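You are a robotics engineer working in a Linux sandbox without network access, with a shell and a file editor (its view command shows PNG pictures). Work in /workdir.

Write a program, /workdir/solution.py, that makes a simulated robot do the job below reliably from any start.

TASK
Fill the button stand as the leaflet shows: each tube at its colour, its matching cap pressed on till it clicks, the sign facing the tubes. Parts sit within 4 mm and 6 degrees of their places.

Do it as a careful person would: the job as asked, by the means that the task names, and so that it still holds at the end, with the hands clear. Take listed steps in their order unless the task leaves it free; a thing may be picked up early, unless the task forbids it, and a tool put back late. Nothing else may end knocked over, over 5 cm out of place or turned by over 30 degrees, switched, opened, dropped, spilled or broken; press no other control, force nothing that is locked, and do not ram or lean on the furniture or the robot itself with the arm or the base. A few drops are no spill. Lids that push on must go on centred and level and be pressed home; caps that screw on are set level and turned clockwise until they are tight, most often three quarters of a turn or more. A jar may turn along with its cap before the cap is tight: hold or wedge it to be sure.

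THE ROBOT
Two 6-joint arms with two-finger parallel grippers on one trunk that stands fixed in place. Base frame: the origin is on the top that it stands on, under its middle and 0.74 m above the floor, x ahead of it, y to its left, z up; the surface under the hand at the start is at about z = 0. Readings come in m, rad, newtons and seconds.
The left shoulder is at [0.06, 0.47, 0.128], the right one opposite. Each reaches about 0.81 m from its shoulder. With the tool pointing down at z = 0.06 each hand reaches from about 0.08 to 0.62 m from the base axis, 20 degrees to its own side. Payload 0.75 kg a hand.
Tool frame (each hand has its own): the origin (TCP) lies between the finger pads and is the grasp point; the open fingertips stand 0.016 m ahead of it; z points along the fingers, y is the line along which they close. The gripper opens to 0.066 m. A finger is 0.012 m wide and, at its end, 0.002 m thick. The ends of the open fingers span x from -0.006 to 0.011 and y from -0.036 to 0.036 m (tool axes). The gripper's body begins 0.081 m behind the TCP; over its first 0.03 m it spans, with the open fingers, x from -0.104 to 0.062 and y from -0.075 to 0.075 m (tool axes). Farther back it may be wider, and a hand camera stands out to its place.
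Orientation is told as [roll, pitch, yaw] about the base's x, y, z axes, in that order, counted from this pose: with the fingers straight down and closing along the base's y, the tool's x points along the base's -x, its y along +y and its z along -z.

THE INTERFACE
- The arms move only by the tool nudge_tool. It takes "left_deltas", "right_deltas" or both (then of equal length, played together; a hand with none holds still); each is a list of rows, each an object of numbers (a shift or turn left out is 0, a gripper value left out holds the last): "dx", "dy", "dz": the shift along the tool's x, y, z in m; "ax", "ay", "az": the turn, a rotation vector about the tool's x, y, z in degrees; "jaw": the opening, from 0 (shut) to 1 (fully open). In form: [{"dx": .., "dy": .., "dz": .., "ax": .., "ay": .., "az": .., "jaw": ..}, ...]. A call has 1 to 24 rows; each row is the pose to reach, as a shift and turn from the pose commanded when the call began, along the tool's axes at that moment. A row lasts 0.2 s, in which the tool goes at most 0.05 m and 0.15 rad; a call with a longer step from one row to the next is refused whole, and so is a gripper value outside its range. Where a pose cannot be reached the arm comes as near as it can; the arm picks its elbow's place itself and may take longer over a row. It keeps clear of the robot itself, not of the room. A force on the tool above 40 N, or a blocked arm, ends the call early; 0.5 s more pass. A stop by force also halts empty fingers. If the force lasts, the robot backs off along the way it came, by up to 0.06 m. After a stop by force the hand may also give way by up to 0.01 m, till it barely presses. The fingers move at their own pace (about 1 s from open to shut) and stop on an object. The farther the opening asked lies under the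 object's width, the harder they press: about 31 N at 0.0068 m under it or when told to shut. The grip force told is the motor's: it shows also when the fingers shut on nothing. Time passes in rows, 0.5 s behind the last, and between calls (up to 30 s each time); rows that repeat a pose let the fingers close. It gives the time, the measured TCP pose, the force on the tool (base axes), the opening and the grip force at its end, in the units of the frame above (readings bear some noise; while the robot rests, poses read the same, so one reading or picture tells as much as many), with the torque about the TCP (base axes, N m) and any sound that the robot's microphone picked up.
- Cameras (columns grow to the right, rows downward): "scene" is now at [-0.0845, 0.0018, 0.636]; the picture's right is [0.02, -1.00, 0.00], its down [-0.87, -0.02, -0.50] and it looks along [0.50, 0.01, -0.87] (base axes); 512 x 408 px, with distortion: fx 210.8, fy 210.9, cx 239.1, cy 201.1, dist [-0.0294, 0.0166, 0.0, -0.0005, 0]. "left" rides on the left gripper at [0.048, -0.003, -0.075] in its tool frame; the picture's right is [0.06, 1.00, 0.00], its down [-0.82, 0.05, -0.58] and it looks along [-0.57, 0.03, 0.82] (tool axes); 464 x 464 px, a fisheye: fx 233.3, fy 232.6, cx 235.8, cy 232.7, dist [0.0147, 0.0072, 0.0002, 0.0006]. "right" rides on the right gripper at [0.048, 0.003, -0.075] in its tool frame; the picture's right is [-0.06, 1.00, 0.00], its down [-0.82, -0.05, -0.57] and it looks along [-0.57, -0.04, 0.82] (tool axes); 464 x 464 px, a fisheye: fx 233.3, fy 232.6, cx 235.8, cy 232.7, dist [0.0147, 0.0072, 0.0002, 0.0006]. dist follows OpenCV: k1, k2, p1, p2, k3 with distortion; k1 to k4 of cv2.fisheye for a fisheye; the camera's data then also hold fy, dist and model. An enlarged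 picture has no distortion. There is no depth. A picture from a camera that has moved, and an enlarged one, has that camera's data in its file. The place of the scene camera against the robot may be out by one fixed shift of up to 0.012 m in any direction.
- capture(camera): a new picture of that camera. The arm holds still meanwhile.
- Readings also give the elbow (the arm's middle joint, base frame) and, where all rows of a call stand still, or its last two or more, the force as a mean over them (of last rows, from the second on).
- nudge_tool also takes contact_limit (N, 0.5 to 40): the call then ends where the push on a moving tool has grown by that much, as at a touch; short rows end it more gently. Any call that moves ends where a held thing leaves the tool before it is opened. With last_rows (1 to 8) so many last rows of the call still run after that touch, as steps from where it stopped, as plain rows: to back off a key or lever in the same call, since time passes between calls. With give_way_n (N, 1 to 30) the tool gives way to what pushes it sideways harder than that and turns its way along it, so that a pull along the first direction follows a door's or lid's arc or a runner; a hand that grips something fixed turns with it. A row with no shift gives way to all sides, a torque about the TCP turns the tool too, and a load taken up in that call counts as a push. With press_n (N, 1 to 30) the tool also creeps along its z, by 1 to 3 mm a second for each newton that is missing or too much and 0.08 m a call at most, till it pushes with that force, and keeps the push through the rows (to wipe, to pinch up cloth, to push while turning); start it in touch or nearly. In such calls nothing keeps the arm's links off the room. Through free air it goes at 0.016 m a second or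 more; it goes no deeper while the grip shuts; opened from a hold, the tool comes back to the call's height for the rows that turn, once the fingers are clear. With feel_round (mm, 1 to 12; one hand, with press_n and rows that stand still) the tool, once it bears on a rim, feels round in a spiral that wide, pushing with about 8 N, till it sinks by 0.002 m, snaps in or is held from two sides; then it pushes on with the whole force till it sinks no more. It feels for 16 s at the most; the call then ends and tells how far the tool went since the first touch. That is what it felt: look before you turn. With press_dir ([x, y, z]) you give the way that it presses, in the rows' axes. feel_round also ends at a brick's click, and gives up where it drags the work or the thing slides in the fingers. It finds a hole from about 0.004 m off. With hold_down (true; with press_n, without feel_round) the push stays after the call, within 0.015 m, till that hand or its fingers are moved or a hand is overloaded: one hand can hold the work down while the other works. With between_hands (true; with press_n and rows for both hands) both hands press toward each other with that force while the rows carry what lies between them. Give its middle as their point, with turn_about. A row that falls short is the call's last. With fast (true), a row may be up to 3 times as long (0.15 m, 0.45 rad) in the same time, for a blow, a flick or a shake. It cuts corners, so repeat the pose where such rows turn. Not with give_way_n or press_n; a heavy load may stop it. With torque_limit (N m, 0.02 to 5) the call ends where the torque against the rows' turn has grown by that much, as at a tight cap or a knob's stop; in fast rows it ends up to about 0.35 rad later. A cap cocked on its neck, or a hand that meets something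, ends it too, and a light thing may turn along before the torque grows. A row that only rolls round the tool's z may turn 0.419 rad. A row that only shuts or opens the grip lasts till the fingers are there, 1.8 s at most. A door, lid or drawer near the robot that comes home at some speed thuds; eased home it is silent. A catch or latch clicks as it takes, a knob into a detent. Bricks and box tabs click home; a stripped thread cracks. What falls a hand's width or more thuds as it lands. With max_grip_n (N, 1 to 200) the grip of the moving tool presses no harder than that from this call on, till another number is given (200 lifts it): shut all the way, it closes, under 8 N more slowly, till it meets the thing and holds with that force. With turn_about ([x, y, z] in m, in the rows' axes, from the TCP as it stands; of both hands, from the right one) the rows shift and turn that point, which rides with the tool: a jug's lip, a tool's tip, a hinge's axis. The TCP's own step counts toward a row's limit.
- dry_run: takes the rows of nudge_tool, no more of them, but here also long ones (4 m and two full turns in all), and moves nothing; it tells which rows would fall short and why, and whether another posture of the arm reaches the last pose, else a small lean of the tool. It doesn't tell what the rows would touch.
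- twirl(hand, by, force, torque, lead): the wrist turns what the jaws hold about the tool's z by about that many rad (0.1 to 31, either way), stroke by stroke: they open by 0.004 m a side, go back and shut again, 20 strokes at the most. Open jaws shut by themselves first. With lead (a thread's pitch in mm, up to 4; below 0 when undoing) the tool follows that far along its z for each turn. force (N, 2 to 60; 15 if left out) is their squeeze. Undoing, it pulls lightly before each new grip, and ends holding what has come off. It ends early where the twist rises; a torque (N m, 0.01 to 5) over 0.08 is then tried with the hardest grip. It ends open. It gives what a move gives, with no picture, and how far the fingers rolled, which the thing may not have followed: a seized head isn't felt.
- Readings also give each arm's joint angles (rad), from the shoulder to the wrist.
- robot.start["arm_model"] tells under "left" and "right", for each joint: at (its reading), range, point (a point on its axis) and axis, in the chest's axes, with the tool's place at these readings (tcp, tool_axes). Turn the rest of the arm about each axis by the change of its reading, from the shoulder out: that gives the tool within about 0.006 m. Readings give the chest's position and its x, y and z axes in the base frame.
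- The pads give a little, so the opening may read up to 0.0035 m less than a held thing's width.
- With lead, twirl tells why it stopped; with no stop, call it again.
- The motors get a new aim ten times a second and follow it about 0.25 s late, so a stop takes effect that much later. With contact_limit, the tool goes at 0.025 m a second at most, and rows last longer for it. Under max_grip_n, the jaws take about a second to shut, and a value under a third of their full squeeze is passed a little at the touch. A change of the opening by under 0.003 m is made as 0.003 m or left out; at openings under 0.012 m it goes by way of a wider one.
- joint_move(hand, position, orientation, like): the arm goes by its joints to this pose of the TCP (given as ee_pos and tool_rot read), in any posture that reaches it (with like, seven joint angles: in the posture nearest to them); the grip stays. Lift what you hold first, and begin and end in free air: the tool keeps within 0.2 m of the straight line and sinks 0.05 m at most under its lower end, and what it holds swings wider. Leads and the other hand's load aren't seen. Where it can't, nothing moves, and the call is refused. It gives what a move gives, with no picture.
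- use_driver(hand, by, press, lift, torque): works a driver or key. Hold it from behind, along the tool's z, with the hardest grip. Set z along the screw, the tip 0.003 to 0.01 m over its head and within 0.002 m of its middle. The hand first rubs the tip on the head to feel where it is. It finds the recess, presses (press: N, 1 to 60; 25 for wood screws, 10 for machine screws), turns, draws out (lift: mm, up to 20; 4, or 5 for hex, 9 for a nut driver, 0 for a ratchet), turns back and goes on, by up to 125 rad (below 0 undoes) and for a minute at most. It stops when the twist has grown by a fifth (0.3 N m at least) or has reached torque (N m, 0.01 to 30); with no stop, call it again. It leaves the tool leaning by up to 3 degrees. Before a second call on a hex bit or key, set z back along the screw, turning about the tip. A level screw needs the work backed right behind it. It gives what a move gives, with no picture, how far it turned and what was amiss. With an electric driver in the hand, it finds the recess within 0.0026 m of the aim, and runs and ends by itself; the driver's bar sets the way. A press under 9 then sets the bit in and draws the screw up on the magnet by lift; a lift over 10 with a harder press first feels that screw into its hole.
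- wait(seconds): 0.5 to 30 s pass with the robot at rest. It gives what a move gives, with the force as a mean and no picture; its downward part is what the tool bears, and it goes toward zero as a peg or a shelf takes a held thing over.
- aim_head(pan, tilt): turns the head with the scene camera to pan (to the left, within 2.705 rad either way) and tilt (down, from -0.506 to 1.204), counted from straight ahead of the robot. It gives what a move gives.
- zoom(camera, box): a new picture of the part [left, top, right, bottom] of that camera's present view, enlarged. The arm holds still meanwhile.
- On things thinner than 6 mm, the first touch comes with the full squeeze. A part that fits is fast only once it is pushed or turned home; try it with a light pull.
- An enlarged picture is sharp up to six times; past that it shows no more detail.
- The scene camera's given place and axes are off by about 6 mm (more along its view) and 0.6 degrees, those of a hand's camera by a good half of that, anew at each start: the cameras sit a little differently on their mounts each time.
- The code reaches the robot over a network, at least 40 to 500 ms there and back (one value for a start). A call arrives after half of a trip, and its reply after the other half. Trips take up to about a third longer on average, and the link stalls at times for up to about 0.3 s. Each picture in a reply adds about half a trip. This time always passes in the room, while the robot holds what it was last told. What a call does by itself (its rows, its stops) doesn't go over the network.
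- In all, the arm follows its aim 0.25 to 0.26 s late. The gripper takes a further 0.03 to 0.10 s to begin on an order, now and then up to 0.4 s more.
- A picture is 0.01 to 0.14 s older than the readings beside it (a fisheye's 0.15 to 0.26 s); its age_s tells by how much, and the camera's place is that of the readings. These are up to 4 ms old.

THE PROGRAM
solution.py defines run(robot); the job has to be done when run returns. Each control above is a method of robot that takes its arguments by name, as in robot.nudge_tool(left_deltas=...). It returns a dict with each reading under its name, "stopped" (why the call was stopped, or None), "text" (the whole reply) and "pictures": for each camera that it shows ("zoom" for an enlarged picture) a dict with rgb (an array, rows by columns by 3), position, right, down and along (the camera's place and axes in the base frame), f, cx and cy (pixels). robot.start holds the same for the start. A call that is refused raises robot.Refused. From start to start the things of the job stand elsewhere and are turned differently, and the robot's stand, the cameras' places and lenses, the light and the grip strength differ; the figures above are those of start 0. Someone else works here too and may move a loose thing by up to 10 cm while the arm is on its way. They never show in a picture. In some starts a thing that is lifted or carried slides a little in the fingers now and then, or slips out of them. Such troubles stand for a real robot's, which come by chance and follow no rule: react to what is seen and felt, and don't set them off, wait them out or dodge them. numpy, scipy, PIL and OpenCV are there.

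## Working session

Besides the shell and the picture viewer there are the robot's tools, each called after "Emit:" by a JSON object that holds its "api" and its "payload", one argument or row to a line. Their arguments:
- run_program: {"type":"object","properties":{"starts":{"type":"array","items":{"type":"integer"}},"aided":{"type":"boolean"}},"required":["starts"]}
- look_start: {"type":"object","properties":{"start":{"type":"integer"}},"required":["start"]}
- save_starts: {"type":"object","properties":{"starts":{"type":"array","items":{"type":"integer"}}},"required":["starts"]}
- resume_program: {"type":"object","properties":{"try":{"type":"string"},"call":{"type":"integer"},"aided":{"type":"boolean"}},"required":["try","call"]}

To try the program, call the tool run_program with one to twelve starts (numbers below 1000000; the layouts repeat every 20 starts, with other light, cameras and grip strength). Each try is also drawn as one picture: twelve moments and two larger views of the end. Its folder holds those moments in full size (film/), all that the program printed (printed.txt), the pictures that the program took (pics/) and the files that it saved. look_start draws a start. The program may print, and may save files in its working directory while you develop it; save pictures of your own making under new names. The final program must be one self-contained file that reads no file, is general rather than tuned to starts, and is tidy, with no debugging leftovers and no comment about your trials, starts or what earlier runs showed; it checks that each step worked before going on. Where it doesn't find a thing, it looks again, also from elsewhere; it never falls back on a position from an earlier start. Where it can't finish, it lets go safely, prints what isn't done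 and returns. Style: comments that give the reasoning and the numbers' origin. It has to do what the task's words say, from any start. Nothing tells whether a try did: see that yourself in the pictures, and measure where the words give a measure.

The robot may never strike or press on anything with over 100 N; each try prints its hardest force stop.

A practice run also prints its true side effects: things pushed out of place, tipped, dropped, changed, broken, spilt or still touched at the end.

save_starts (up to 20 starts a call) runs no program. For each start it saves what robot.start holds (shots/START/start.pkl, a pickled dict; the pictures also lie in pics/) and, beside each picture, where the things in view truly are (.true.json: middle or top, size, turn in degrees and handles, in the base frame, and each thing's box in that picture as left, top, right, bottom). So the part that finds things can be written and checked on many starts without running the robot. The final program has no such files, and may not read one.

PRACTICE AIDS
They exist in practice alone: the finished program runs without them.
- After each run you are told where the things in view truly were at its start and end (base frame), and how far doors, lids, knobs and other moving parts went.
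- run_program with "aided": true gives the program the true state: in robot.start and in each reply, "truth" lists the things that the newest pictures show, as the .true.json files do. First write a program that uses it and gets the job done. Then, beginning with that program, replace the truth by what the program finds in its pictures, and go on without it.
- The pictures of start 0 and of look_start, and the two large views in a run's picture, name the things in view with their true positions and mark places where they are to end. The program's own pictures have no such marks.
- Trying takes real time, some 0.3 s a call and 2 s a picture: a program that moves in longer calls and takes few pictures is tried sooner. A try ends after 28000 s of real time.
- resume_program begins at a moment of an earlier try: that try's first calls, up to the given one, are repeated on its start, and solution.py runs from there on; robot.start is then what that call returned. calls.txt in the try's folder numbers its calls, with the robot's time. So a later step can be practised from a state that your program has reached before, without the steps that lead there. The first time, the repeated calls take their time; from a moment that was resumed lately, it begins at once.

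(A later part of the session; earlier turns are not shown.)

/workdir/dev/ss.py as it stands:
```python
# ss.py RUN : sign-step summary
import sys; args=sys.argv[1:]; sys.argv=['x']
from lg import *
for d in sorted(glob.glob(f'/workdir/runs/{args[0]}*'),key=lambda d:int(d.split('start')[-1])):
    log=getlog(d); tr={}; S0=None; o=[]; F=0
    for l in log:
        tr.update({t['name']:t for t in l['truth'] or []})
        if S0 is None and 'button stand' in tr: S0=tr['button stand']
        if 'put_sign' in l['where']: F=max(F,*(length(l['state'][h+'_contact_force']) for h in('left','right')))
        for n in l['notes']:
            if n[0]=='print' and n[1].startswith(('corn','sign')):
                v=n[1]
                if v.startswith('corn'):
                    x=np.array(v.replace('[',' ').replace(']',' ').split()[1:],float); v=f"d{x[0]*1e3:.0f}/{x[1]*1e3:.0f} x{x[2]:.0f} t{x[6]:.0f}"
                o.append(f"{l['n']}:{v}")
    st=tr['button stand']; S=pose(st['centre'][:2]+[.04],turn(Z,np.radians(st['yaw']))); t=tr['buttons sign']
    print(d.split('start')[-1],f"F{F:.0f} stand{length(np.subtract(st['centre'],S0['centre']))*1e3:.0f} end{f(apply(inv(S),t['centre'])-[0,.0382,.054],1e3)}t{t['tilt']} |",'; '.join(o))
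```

Emit:
{"api": "run_program", "payload": {
  "starts": [130,131,132,133,134,135,136,137,138,139],
  "aided": true
}}

```text
start 130: the program ran to its end; ended at 1845 s after 813 calls; force stops 2, the hardest at 43 N; side effects: none; picture: runs/027_start130/film.png
truly, at the start (base frame, m): button stand middle [0.391, -0.097, 0.02], turned 168.0 degrees; red button tube middle [0.447, 0.19, 0.045], turned -102.0 degrees; yellow button tube middle [0.35, 0.226, 0.045], turned 156.0 degrees; green button tube middle [0.139, 0.012, 0.045], turned 136.0 degrees; blue button tube middle [0.464, 0.126, 0.045], turned 36.0 degrees; buttons sign middle [0.492, -0.364, 0.085], turned -95.0 degrees; red button cap middle [0.387, -0.249, 0.01], turned -114.0 degrees; yellow button cap middle [0.298, -0.224, 0.01], turned 177.0 degrees; green button cap middle [0.22, -0.293, 0.01], turned -76.0 degrees; blue button cap middle [0.091, -0.281, 0.01], turned -74.0 degrees; leaflet middle [0.653, -0.009, 0.133], turned -93.0 degrees; sign holder middle [0.492, -0.364, 0.015], turned -95.0 degrees; purple sieve middle [0.385, 0.458, 0.012], turned 35.0 degrees; orange sieve middle [0.26, 0.458, 0.012], turned -65.0 degrees
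truly, at the end (base frame, m): button stand middle [0.391, -0.097, 0.02], turned 168.0 degrees; red button tube middle [0.479, -0.104, 0.059], turned -159.0 degrees; yellow button tube middle [0.178, -0.169, 0.017], turned 43.0 degrees; green button tube middle [0.366, -0.079, 0.059], turned 91.0 degrees; blue button tube middle [0.308, -0.067, 0.059], turned 29.0 degrees; buttons sign middle [0.384, -0.135, 0.094], turned 168.0 degrees; red button cap middle [0.479, -0.104, 0.1], turned -81.0 degrees; yellow button cap middle [0.15, -0.14, 0.019], turned -138.0 degrees; green button cap middle [0.366, -0.079, 0.1], turned -87.0 degrees; blue button cap middle [0.308, -0.067, 0.1], turned -115.0 degrees; orange sieve middle [0.26, 0.458, 0.012], turned -65.0 degrees; purple sieve middle [0.385, 0.458, 0.012], turned 35.0 degrees; catch pan middle [0.26, 0.588, 0.012], turned -90.0 degrees; green sieve middle [0.385, 0.588, 0.012], turned -15.0 degrees; sign holder middle [0.466, -0.367, 0.015], turned -80.0 degrees; bead funnel middle [0.495, 0.61, 0.035], turned -90.0 degrees
Not done: yellow cap

start 131: the program ran to its end; ended at 703 s after 382 calls; force stops 0; side effects: none; picture: runs/027_start131/film.png
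truly, at the start (base frame, m): button stand middle [0.318, -0.06, 0.02], turned -101.0 degrees; red button tube middle [0.361, 0.215, 0.045], turned -164.0 degrees; yellow button tube middle [0.243, 0.309, 0.045], turned -96.0 degrees; green button tube middle [0.164, 0.082, 0.045], turned 89.0 degrees; blue button tube middle [0.325, 0.146, 0.045], turned 58.0 degrees; buttons sign middle [0.46, -0.288, 0.085], turned -91.0 degrees; red button cap middle [0.377, -0.281, 0.01], turned -83.0 degrees; yellow button cap middle [0.315, -0.292, 0.01], turned -22.0 degrees; green button cap middle [0.312, -0.377, 0.01], turned -152.0 degrees; blue button cap middle [0.191, -0.276, 0.01], turned -175.0 degrees; leaflet middle [0.623, -0.059, 0.133], turned -93.0 degrees; sign holder middle [0.46, -0.288, 0.015], turned -91.0 degrees
truly, at the end (base frame, m): button stand middle [0.318, -0.06, 0.02], turned -101.0 degrees; red button tube middle [0.323, 0.028, 0.059], turned -163.0 degrees; yellow button tube middle [0.312, -0.03, 0.059], turned -123.0 degrees; green button tube middle [0.3, -0.086, 0.059], turned 76.0 degrees; blue button tube middle [0.289, -0.144, 0.059], turned 15.0 degrees; buttons sign middle [0.355, -0.068, 0.094], turned -101.0 degrees; red button cap middle [0.323, 0.028, 0.1], turned -20.0 degrees; yellow button cap middle [0.312, -0.03, 0.1], turned -13.0 degrees; green button cap middle [0.3, -0.086, 0.1], turned -131.0 degrees; blue button cap middle [0.289, -0.144, 0.1], turned -170.0 degrees; orange sieve middle [0.26, 0.508, 0.012], turned -65.0 degrees; purple sieve middle [0.385, 0.508, 0.012], turned 35.0 degrees; catch pan middle [0.26, 0.638, 0.012], turned -90.0 degrees; sign holder middle [0.457, -0.289, 0.015], turned -91.0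 degrees; green sieve middle [0.385, 0.638, 0.012], turned -15.0 degrees; bead funnel middle [0.495, 0.66, 0.035], turned -90.0 degrees
All tubes, caps and the sign are in place.

start 132: the program ran to its end; ended at 865 s after 482 calls; force stops 0; side effects: none; picture: runs/027_start132/film.png
truly, at the start (base frame, m): button stand middle [0.417, -0.079, 0.02], turned -80.0 degrees; red button tube middle [0.25, 0.268, 0.045], turned -164.0 degrees; yellow button tube middle [0.315, 0.251, 0.045], turned 75.0 degrees; green button tube middle [0.237, 0.051, 0.045], turned 110.0 degrees; blue button tube middle [0.22, 0.185, 0.045], turned 124.0 degrees; buttons sign middle [0.443, -0.347, 0.085], turned -88.0 degrees; red button cap middle [0.349, -0.293, 0.01], turned -135.0 degrees; yellow button cap middle [0.213, -0.208, 0.01], turned 41.0 degrees; green button cap middle [0.314, -0.37, 0.01], turned 32.0 degrees; blue button cap middle [0.167, -0.356, 0.01], turned -75.0 degrees; sign holder middle [0.443, -0.347, 0.015], turned -88.0 degrees; leaflet middle [0.655, -0.023, 0.133], turned -87.0 degrees
truly, at the end (base frame, m): button stand middle [0.417, -0.079, 0.02], turned -80.0 degrees; red button tube middle [0.39, 0.004, 0.059], turned -171.0 degrees; yellow button tube middle [0.401, -0.052, 0.059], turned 82.0 degrees; green button tube middle [0.409, -0.109, 0.059], turned 90.0 degrees; blue button tube middle [0.42, -0.166, 0.059], turned 104.0 degrees; buttons sign middle [0.454, -0.073, 0.094], turned -80.0 degrees; red button cap middle [0.39, 0.004, 0.1], turned -48.0 degrees; yellow button cap middle [0.401, -0.052, 0.1], turned 51.0 degrees; green button cap middle [0.409, -0.109, 0.1], turned 54.0 degrees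; blue button cap middle [0.42, -0.166, 0.1], turned -65.0 degrees; orange sieve middle [0.26, 0.458, 0.012], turned -65.0 degrees; purple sieve middle [0.385, 0.458, 0.012], turned 35.0 degrees; catch pan middle [0.26, 0.588, 0.012], turned -90.0 degrees; sign holder middle [0.438, -0.347, 0.015], turned -88.0 degrees; green sieve middle [0.385, 0.588, 0.012], turned -15.0 degrees; bead funnel middle [0.495, 0.61, 0.035], turned -90.0 degrees
All tubes, caps and the sign are in place.

start 133: the program ran to its end; ended at 666 s after 376 calls; force stops 0; side effects: none; picture: runs/027_start133/film.png
truly, at the start (base frame, m): button stand middle [0.211, 0.043, 0.02], turned -179.0 degrees; red button tube middle [0.126, 0.311, 0.045], turned 9.0 degrees; yellow button tube middle [0.431, 0.31, 0.045], turned -168.0 degrees; green button tube middle [0.229, 0.231, 0.045], turned 93.0 degrees; blue button tube middle [0.329, 0.345, 0.045], turned 99.0 degrees; buttons sign middle [0.484, -0.165, 0.085], turned -55.0 degrees; red button cap middle [0.164, -0.105, 0.01], turned -5.0 degrees; yellow button cap middle [0.235, -0.091, 0.01], turned 76.0 degrees; green button cap middle [0.306, -0.254, 0.01], turned -63.0 degrees; blue button cap middle [0.058, -0.197, 0.01], turned -36.0 degrees; sign holder middle [0.484, -0.165, 0.015], turned -55.0 degrees; leaflet middle [0.587, 0.222, 0.133], turned -94.0 degrees; purple sieve middle [0.335, 0.608, 0.012], turned 35.0 degrees; orange sieve middle [0.21, 0.608, 0.012], turned -65.0 degrees
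truly, at the end (base frame, m): button stand middle [0.211, 0.043, 0.02], turned -179.0 degrees; red button tube middle [0.298, 0.057, 0.059], turned 25.0 degrees; yellow button tube middle [0.239, 0.055, 0.059], turned 177.0 degrees; green button tube middle [0.182, 0.055, 0.059], turned 109.0 degrees; blue button tube middle [0.124, 0.054, 0.059], turned 86.0 degrees; buttons sign middle [0.211, 0.008, 0.094], turned -179.0 degrees; red button cap middle [0.298, 0.057, 0.1], turned -3.0 degrees; yellow button cap middle [0.239, 0.055, 0.1], turned 107.0 degrees; green button cap middle [0.182, 0.055, 0.1], turned -59.0 degrees; blue button cap middle [0.124, 0.054, 0.1], turned -125.0 degrees; purple sieve middle [0.335, 0.608, 0.012], turned 35.0 degrees; orange sieve middle [0.21, 0.608, 0.012], turned -65.0 degrees; green sieve middle [0.335, 0.738, 0.012], turned -15.0 degrees; catch pan middle [0.21, 0.738, 0.012], turned -90.0 degrees; leaflet middle [0.587, 0.222, 0.133], turned -94.0 degrees; sign holder middle [0.482, -0.166, 0.015], turned -54.0 degrees
All tubes, caps and the sign are in place.

start 134: the program ran to its end; ended at 673 s after 361 calls; force stops 0; side effects: none; picture: runs/027_start134/film.png
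truly, at the start (base frame, m): button stand middle [0.269, 0.055, 0.02], turned 18.0 degrees; red button tube middle [0.323, 0.293, 0.045], turned -52.0 degrees; yellow button tube middle [0.431, 0.357, 0.045], turned 88.0 degrees; green button tube middle [0.259, 0.241, 0.045], turned -28.0 degrees; blue button tube middle [0.374, 0.189, 0.045], turned 26.0 degrees; buttons sign middle [0.549, -0.191, 0.085], turned -103.0 degrees; red button cap middle [0.417, -0.129, 0.01], turned -168.0 degrees; yellow button cap middle [0.271, -0.143, 0.01], turned -95.0 degrees; green button cap middle [0.408, -0.227, 0.01], turned 104.0 degrees; blue button cap middle [0.175, -0.104, 0.01], turned -29.0 degrees; leaflet middle [0.615, 0.141, 0.133], turned -76.0 degrees; sign holder middle [0.549, -0.191, 0.015], turned -103.0 degrees; purple sieve middle [0.385, 0.558, 0.012], turned 35.0 degrees; orange sieve middle [0.26, 0.558, 0.012], turned -65.0 degrees
truly, at the end (base frame, m): button stand middle [0.269, 0.055, 0.02], turned 18.0 degrees; red button tube middle [0.189, 0.016, 0.059], turned -64.0 degrees; yellow button tube middle [0.245, 0.034, 0.059], turned -16.0 degrees; green button tube middle [0.3, 0.052, 0.059], turned 6.0 degrees; blue button tube middle [0.355, 0.071, 0.059], turned 66.0 degrees; buttons sign middle [0.257, 0.088, 0.094], turned 18.0 degrees; red button cap middle [0.189, 0.016, 0.1], turned -151.0 degrees; yellow button cap middle [0.245, 0.034, 0.1], turned -94.0 degrees; green button cap middle [0.3, 0.052, 0.1], turned 92.0 degrees; blue button cap middle [0.355, 0.071, 0.1], turned 33.0 degrees; orange sieve middle [0.26, 0.558, 0.012], turned -65.0 degrees; purple sieve middle [0.385, 0.558, 0.012], turned 35.0 degrees; catch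 pan middle [0.26, 0.688, 0.012], turned -90.0 degrees; green sieve middle [0.385, 0.688, 0.012], turned -15.0 degrees; bead funnel middle [0.495, 0.71, 0.035], turned -90.0 degrees; sign holder middle [0.548, -0.191, 0.015], turned -104.0 degrees
All tubes, caps and the sign are in place.

start 135: the program ran to its end; ended at 609 s after 361 calls; force stops 0; side effects: none; picture: runs/027_start135/film.png
truly, at the start (base frame, m): button stand middle [0.216, 0.08, 0.02], turned -4.0 degrees; red button tube middle [0.175, 0.351, 0.045], turned -177.0 degrees; yellow button tube middle [0.332, 0.395, 0.045], turned -79.0 degrees; green button tube middle [0.292, 0.192, 0.045], turned 8.0 degrees; blue button tube middle [0.355, 0.232, 0.045], turned 149.0 degrees; buttons sign middle [0.377, -0.11, 0.085], turned -88.0 degrees; red button cap middle [0.255, -0.134, 0.01], turned 91.0 degrees; yellow button cap middle [0.195, -0.065, 0.01], turned 177.0 degrees; green button cap middle [0.351, -0.261, 0.01], turned -24.0 degrees; blue button cap middle [0.167, -0.164, 0.01], turned 69.0 degrees; sign holder middle [0.377, -0.11, 0.015], turned -88.0 degrees; leaflet middle [0.533, 0.222, 0.133], turned -78.0 degrees; purple sieve middle [0.335, 0.608, 0.012], turned 35.0 degrees; orange sieve middle [0.21, 0.608, 0.012], turned -65.0 degrees
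truly, at the end (base frame, m): button stand middle [0.216, 0.08, 0.02], turned -4.0 degrees; red button tube middle [0.129, 0.073, 0.059], turned 149.0 degrees; yellow button tube middle [0.187, 0.069, 0.059], turned -97.0 degrees; green button tube middle [0.245, 0.066, 0.059], turned -12.0 degrees; blue button tube middle [0.302, 0.062, 0.059], turned 110.0 degrees; buttons sign middle [0.218, 0.118, 0.094], turned -4.0 degrees; red button cap middle [0.129, 0.073, 0.1], turned 101.0 degrees; yellow button cap middle [0.187, 0.069, 0.1], turned -154.0 degrees; green button cap middle [0.245, 0.066, 0.1], turned -88.0 degrees; blue button cap middle [0.302, 0.062, 0.1], turned 106.0 degrees; purple sieve middle [0.335, 0.608, 0.012], turned 35.0 degrees; orange sieve middle [0.21, 0.608, 0.012], turned -65.0 degrees; leaflet middle [0.533, 0.222, 0.133], turned -78.0 degrees; green sieve middle [0.335, 0.738, 0.012], turned -15.0 degrees; catch pan middle [0.21, 0.738, 0.012], turned -90.0 degrees; bead funnel middle [0.445, 0.76, 0.035], turned -90.0 degrees
All tubes, caps and the sign are in place.

start 136: the program ran to its end; ended at 617 s after 356 calls; force stops 0; side effects: none; picture: runs/027_start136/film.png
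truly, at the start (base frame, m): button stand middle [0.288, 0.001, 0.02], turned 6.0 degrees; red button tube middle [0.314, 0.285, 0.045], turned 146.0 degrees; yellow button tube middle [0.416, 0.272, 0.045], turned 101.0 degrees; green button tube middle [0.339, 0.2, 0.045], turned 61.0 degrees; blue button tube middle [0.384, 0.132, 0.045], turned 115.0 degrees; buttons sign middle [0.455, -0.327, 0.085], turned -80.0 degrees; red button cap middle [0.305, -0.129, 0.01], turned -87.0 degrees; yellow button cap middle [0.25, -0.215, 0.01], turned 2.0 degrees; green button cap middle [0.415, -0.183, 0.01], turned 45.0 degrees; blue button cap middle [0.173, -0.236, 0.01], turned -51.0 degrees; leaflet middle [0.585, 0.055, 0.133], turned -89.0 degrees; sign holder middle [0.455, -0.327, 0.015], turned -80.0 degrees; orange sieve middle [0.26, 0.508, 0.012], turned -65.0 degrees; purple sieve middle [0.385, 0.508, 0.012], turned 35.0 degrees
truly, at the end (base frame, m): button stand middle [0.288, 0.001, 0.02], turned 6.0 degrees; red button tube middle [0.203, -0.02, 0.059], turned 105.0 degrees; yellow button tube middle [0.261, -0.014, 0.059], turned 109.0 degrees; green button tube middle [0.318, -0.008, 0.059], turned 78.0 degrees; blue button tube middle [0.376, -0.001, 0.059], turned 135.0 degrees; buttons sign middle [0.283, 0.041, 0.094], turned 6.0 degrees; red button cap middle [0.203, -0.02, 0.1], turned -96.0 degrees; yellow button cap middle [0.261, -0.014, 0.1], turned -20.0 degrees; green button cap middle [0.318, -0.008, 0.1], turned 142.0 degrees; blue button cap middle [0.376, -0.001, 0.1], turned -30.0 degrees; orange sieve middle [0.26, 0.508, 0.012], turned -65.0 degrees; purple sieve middle [0.385, 0.508, 0.012], turned 35.0 degrees; sign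 holder middle [0.451, -0.328, 0.015], turned -81.0 degrees; catch pan middle [0.26, 0.638, 0.012], turned -90.0 degrees; green sieve middle [0.385, 0.638, 0.012], turned -15.0 degrees; bead funnel middle [0.495, 0.66, 0.035], turned -90.0 degrees
All tubes, caps and the sign are in place.

start 137: the program ran to its end; ended at 752 s after 358 calls; force stops 0; side effects: none; picture: runs/027_start137/film.png
truly, at the start (base frame, m): button stand middle [0.297, 0.006, 0.02], turned -162.0 degrees; red button tube middle [0.208, 0.242, 0.045], turned -34.0 degrees; yellow button tube middle [0.282, 0.317, 0.045], turned 30.0 degrees; green button tube middle [0.284, 0.188, 0.045], turned -75.0 degrees; blue button tube middle [0.417, 0.169, 0.045], turned 19.0 degrees; buttons sign middle [0.561, -0.224, 0.085], turned -101.0 degrees; red button cap middle [0.346, -0.181, 0.01], turned -49.0 degrees; yellow button cap middle [0.222, -0.187, 0.01], turned -36.0 degrees; green button cap middle [0.414, -0.334, 0.01], turned -137.0 degrees; blue button cap middle [0.145, -0.276, 0.01], turned 63.0 degrees; leaflet middle [0.623, 0.169, 0.133], turned -87.0 degrees; sign holder middle [0.561, -0.224, 0.015], turned -101.0 degrees
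truly, at the end (base frame, m): button stand middle [0.297, 0.006, 0.02], turned -162.0 degrees; red button tube middle [0.376, 0.043, 0.059], turned -29.0 degrees; yellow button tube middle [0.321, 0.026, 0.059], turned 33.0 degrees; green button tube middle [0.266, 0.008, 0.059], turned -58.0 degrees; blue button tube middle [0.211, -0.008, 0.059], turned 36.0 degrees; buttons sign middle [0.308, -0.031, 0.094], turned -163.0 degrees; red button cap middle [0.376, 0.043, 0.1], turned 14.0 degrees; yellow button cap middle [0.321, 0.026, 0.1], turned 13.0 degrees; green button cap middle [0.266, 0.008, 0.1], turned -89.0 degrees; blue button cap middle [0.211, -0.008, 0.1], turned 66.0 degrees; orange sieve middle [0.26, 0.558, 0.012], turned -65.0 degrees; purple sieve middle [0.385, 0.558, 0.012], turned 35.0 degrees; catch pan middle [0.26, 0.688, 0.012], turned -90.0 degrees; green sieve middle [0.385, 0.688, 0.012], turned -15.0 degrees; bead funnel middle [0.495, 0.71, 0.035], turned -90.0 degrees; sign holder middle [0.559, -0.225, 0.015], turned -101.0 degrees
All tubes, caps and the sign are in place.

start 138: the program ran to its end; ended at 1268 s after 695 calls; force stops 0; side effects: none; picture: runs/027_start138/film.png
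truly, at the start (base frame, m): button stand middle [0.387, 0.061, 0.02], turned -178.0 degrees; red button tube middle [0.356, 0.176, 0.045], turned 157.0 degrees; yellow button tube middle [0.491, 0.186, 0.045], turned -167.0 degrees; green button tube middle [0.273, 0.172, 0.045], turned -42.0 degrees; blue button tube middle [0.41, 0.281, 0.045], turned -34.0 degrees; buttons sign middle [0.573, -0.143, 0.085], turned -89.0 degrees; red button cap middle [0.436, -0.136, 0.01], turned 16.0 degrees; yellow button cap middle [0.199, -0.026, 0.01], turned -58.0 degrees; green button cap middle [0.429, -0.273, 0.01], turned 91.0 degrees; blue button cap middle [0.175, -0.205, 0.01], turned 50.0 degrees; sign holder middle [0.573, -0.143, 0.015], turned -89.0 degrees; leaflet middle [0.647, 0.187, 0.133], turned -91.0 degrees
truly, at the end (base frame, m): button stand middle [0.387, 0.062, 0.02], turned -178.0 degrees; red button tube middle [0.474, 0.076, 0.059], turned 143.0 degrees; yellow button tube middle [0.416, 0.074, 0.059], turned -180.0 degrees; green button tube middle [0.357, 0.073, 0.059], turned -25.0 degrees; blue button tube middle [0.3, 0.071, 0.059], turned -45.0 degrees; buttons sign middle [0.575, -0.143, 0.085], turned -89.0 degrees; red button cap middle [0.474, 0.076, 0.1], turned -163.0 degrees; yellow button cap middle [0.416, 0.074, 0.1], turned -40.0 degrees; green button cap middle [0.357, 0.073, 0.1], turned 154.0 degrees; blue button cap middle [0.3, 0.071, 0.1], turned 82.0 degrees; orange sieve middle [0.26, 0.558, 0.012], turned -65.0 degrees; purple sieve middle [0.385, 0.558, 0.012], turned 35.0 degrees; catch pan middle [0.26, 0.688, 0.012], turned -90.0 degrees; green sieve middle [0.385, 0.688, 0.012], turned -15.0 degrees;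 bead funnel middle [0.495, 0.71, 0.035], turned -90.0 degrees
Not done: sign

start 139: the program ran to its end; ended at 809 s after 466 calls; force stops 0; side effects: none; picture: runs/027_start139/film.png
truly, at the start (base frame, m): button stand middle [0.401, -0.106, 0.02], turned -131.0 degrees; red button tube middle [0.485, 0.11, 0.045], turned -113.0 degrees; yellow button tube middle [0.38, 0.228, 0.045], turned -104.0 degrees; green button tube middle [0.21, 0.057, 0.045], turned -73.0 degrees; blue button tube middle [0.376, 0.136, 0.045], turned -99.0 degrees; buttons sign middle [0.479, -0.34, 0.085], turned -75.0 degrees; red button cap middle [0.371, -0.279, 0.01], turned -73.0 degrees; yellow button cap middle [0.188, -0.192, 0.01], turned 70.0 degrees; green button cap middle [0.347, -0.359, 0.01], turned -154.0 degrees; blue button cap middle [0.226, -0.283, 0.01], turned 70.0 degrees; sign holder middle [0.479, -0.34, 0.015], turned -75.0 degrees; leaflet middle [0.653, -0.006, 0.133], turned -92.0 degrees; purple sieve middle [0.385, 0.458, 0.012], turned 35.0 degrees; orange sieve middle [0.26, 0.458, 0.012], turned -65.0 degrees
truly, at the end (base frame, m): button stand middle [0.401, -0.106, 0.02], turned -131.0 degrees; red button tube middle [0.449, -0.033, 0.059], turned -168.0 degrees; yellow button tube middle [0.411, -0.077, 0.059], turned -176.0 degrees; green button tube middle [0.372, -0.121, 0.059], turned -99.0 degrees; blue button tube middle [0.333, -0.164, 0.059], turned -155.0 degrees; buttons sign middle [0.43, -0.131, 0.094], turned -131.0 degrees; red button cap middle [0.449, -0.033, 0.1], turned -115.0 degrees; yellow button cap middle [0.411, -0.077, 0.1], turned 73.0 degrees; green button cap middle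 [0.372, -0.121, 0.1], turned -119.0 degrees; blue button cap middle [0.333, -0.164, 0.1], turned 90.0 degrees; orange sieve middle [0.26, 0.458, 0.012], turned -65.0 degrees; purple sieve middle [0.385, 0.458, 0.012], turned 35.0 degrees; catch pan middle [0.26, 0.588, 0.012], turned -90.0 degrees; green sieve middle [0.385, 0.588, 0.012], turned -15.0 degrees; sign holder middle [0.474, -0.342, 0.015], turned -75.0 degrees; bead funnel middle [0.495, 0.61, 0.035], turned -90.0 degrees
All tubes, caps and the sign are in place.
```

```bash
cd /workdir/dev; python3 sm.py 027; python3 ss.py 027
```

```text
027_start130 813 snaps 4  tube[0.8 170.7 0.9 0.4] t88 cap[0.8 192.1 1.0 0.5] t88 sign[-1.1 0.4 -0.0] t0 
     99:yellow tube: it isn't between the fingers
     291:yellow cap: it isn't seen on its tube
     309:yellow cap: it isn't between the fingers
     327:yellow cap: it isn't between the fingers
     345:yellow cap: it isn't between the fingers
     372:yellow cap: the right arm was stopped: stopped in row 7 (right hand): the force on the tool passed its limit at 40 N (the readings are from after the stop); the commanded pose is now the measured one
     482:yellow cap: the right arm was stopped: stopped in row 22 (right hand): the force on the tool passed its limit at 43 N (the readings are from after the stop); the commanded pose is now the measured one
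     527:yellow cap: no camera shows it
     556:yellow cap: no camera shows it
     585:yellow cap: no camera shows it
     677:yellow cap: no camera shows it
     713:yellow cap: no camera shows it
     747:yellow cap: no camera shows it
     813:Not done: yellow cap
027_start131 382 snaps 4  tube[0.4 0.8 0.7 1.1] t0 cap[0.5 0.9 0.8 1.1] t0 sign[0.8 -0.4 0.0] t0 
     335:sign: no camera shows its face
027_start132 482 snaps 4  tube[0.6 1.0 1.4 0.8] t0 cap[0.7 1.0 1.4 0.9] t0 sign[0.5 -0.7 0.0] t0 
     77:yellow tube: it met the hole's rim
     246:green cap: the green cap left the fingers
     376:blue cap: it isn't between the fingers
     392:blue cap: it isn't between the fingers
027_start133 376 snaps 4  tube[0.5 0.9 0.5 0.6] t0 cap[0.6 1.0 0.6 0.6] t0 sign[0.6 -3.2 -0.0] t2 
027_start134 361 snaps 4  tube[1.2 0.6 0.6 0.7] t0 cap[1.2 0.7 0.7 0.8] t0 sign[-1.2 -3.1 0.0] t2 
027_start135 361 snaps 4  tube[1.3 1.3 0.9 0.1] t0 cap[1.3 1.3 1.0 0.3] t0 sign[-0.7 -0.2 0.0] t0 
     135:blue tube: the blue tube left the fingers
027_start136 356 snaps 4  tube[0.3 0.6 0.1 0.9] t0 cap[0.4 0.7 0.3 0.9] t0 sign[-0.8 2.1 0.0] t2 
027_start137 358 snaps 4  tube[1.3 0.4 0.5 1.5] t0 cap[1.3 0.5 0.6 1.6] t0 sign[1.0 0.4 0.0] t0 
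     153:blue tube: it met the hole's rim
027_start138 695 snaps 4  tube[1.1 1.1 0.6 0.4] t0 cap[1.2 1.1 0.7 0.5] t0 sign[-180.7 173.2 -9.0] t2 
     278:green cap: it didn't click
     357:sign: it isn't where it was
     379:sign: neither hand can get at it
     403:sign: it isn't where it was
     427:sign: it isn't where it was
     451:sign: it isn't where it was
     480:sign: it isn't where it was
     502:sign: neither hand can get at it
     526:sign: it isn't where it was
     550:sign: it isn't where it was
     574:sign: it isn't where it was
     598:sign: it isn't where it was
     622:sign: it isn't where it was
     646:sign: it isn't where it was
     670:sign: it isn't where it was
     694:sign: it isn't where it was
     695:Not done: sign
027_start139 466 snaps 4  tube[0.5 0.8 1.3 1.9] t0 cap[0.6 0.8 1.4 1.9] t0 sign[-0.2 0.1 0.0] t0 
     83:red tube: it met the hole's rim
130 F8 stand0 end[-1.1 0.4 -0.0]t0 | 792:d-12/15 x12 t-11; 797:d-5/12 x1 t-7; 801:d17/22 x1 t-2; 805:d24/25 x0 t-0
131 F12 stand0 end[0.8 -0.4 0.0]t0 | 326:d-19/9 x-13 t12; 331:d-8/10 x0 t8; 335:sign: no camera shows its face; 361:d-18/11 x-12 t12; 366:d-9/10 x0 t8; 370:d17/22 x-0 t2; 374:d22/24 x2 t-1
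132 F6 stand0 end[0.5 -0.7 0.0]t0 | 459:d-15/14 x-13 t12; 466:d-5/11 x0 t6; 470:d15/25 x-1 t4; 474:d25/26 x1 t-0
133 F7 stand0 end[0.6 -3.2 -0.0]t2 | 353:d-20/7 x-14 t11; 360:d-12/5 x-1 t7; 364:d12/21 x-0 t4; 368:d25/26 x1 t1
134 F4 stand0 end[-1.2 -3.1 0.0]t2 | 340:d-14/13 x11 t-11; 345:d-3/15 x-1 t-7; 349:d16/20 x0 t-2; 353:d25/26 x-1 t-0
135 F3 stand0 end[-0.7 -0.2 0.0]t0 | 343:d-14/12 x10 t-11; 348:d-6/13 x1 t-8; 352:d21/25 x1 t-2
136 F7 stand0 end[-0.8 2.1 0.0]t2 | 333:d-5/22 x12 t-11; 339:d-4/14 x1 t-7; 343:d11/22 x2 t-4; 347:d24/26 x1 t-1
137 F5 stand0 end[1.0 0.4 0.0]t0 | 341:d-15/11 x-14 t11; 345:d-6/11 x-0 t7; 349:d21/24 x1 t1
138 F0 stand1 end[-180.7 173.2 -9.0]t2 | 357:sign: it isn't where it was; 379:sign: neither hand can get at it; 403:sign: it isn't where it was; 427:sign: it isn't where it was; 451:sign: it isn't where it was; 480:sign: it isn't where it was; 502:sign: neither hand can get at it; 526:sign: it isn't where it was; 550:sign: it isn't where it was; 574:sign: it isn't where it was; 598:sign: it isn't where it was; 622:sign: it isn't where it was; 646:sign: it isn't where it was; 670:sign: it isn't where it was; 694:sign: it isn't where it was
139 F7 stand0 end[-0.2 0.1 0.0]t0 | 449:d-18/10 x-12 t11; 454:d-9/9 x0 t8; 458:d21/26 x-1 t2
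```

```bash
cd /workdir; ls; ls dev; wc -l src/*.py; cat build.sh
```

```text
__pycache__
build.sh
dev
old
pics
runs
shots
solution.py
src
start0
view
c1.py
c2.py
c3.pkl
c3.py
c4.py
cal.pkl
caps.pkl
cb0.py
cb1.pkl
cb1.py
cb2.py
cb3.py
cb4.py
common.py
dr.py
e1.py
e2.py
e3.py
e4.py
ed.py
explib.py
fallen.py
geo.py
kin.py
lg.py
m1.py
m10.py
m11.py
m12.py
m13.py
m2.py
m3.py
m4.py
m5.py
m6.py
m7.py
m8.py
m9.py
mont.py
rec.py
s1.pkl
s1.py
s2.pkl
s2.py
sb0.py
sb1.py
sbv.py
sg.py
signonly.py
signs.pkl
sm.py
ss.py
sv.py
t1.py
t10.py
t11.py
t12.py
t13.py
t14.py
t15.py
t2.py
t3.py
t4.py
t5.py
t6.py
t7.py
t8.py
t9.pkl
t9.py
tk.py
topple.py
two.py
v1.py
v2.py
v3.py
v4.py
v5.py
v6.py
v7.py
v8.py
v9.py
  212 src/p1_base.py
  146 src/p2_fit.py
  417 src/p3_things.py
  273 src/p4_arm.py
  121 src/p5_plan.py
  176 src/p6_table.py
  496 src/p7_job.py
 1841 total
#!/bin/sh
cd /workdir; cat src/p*.py > solution.py; for f in "$@"; do cat dev/$f.py >> solution.py; done; python3 -m py_compile solution.py; wc -l solution.py
```

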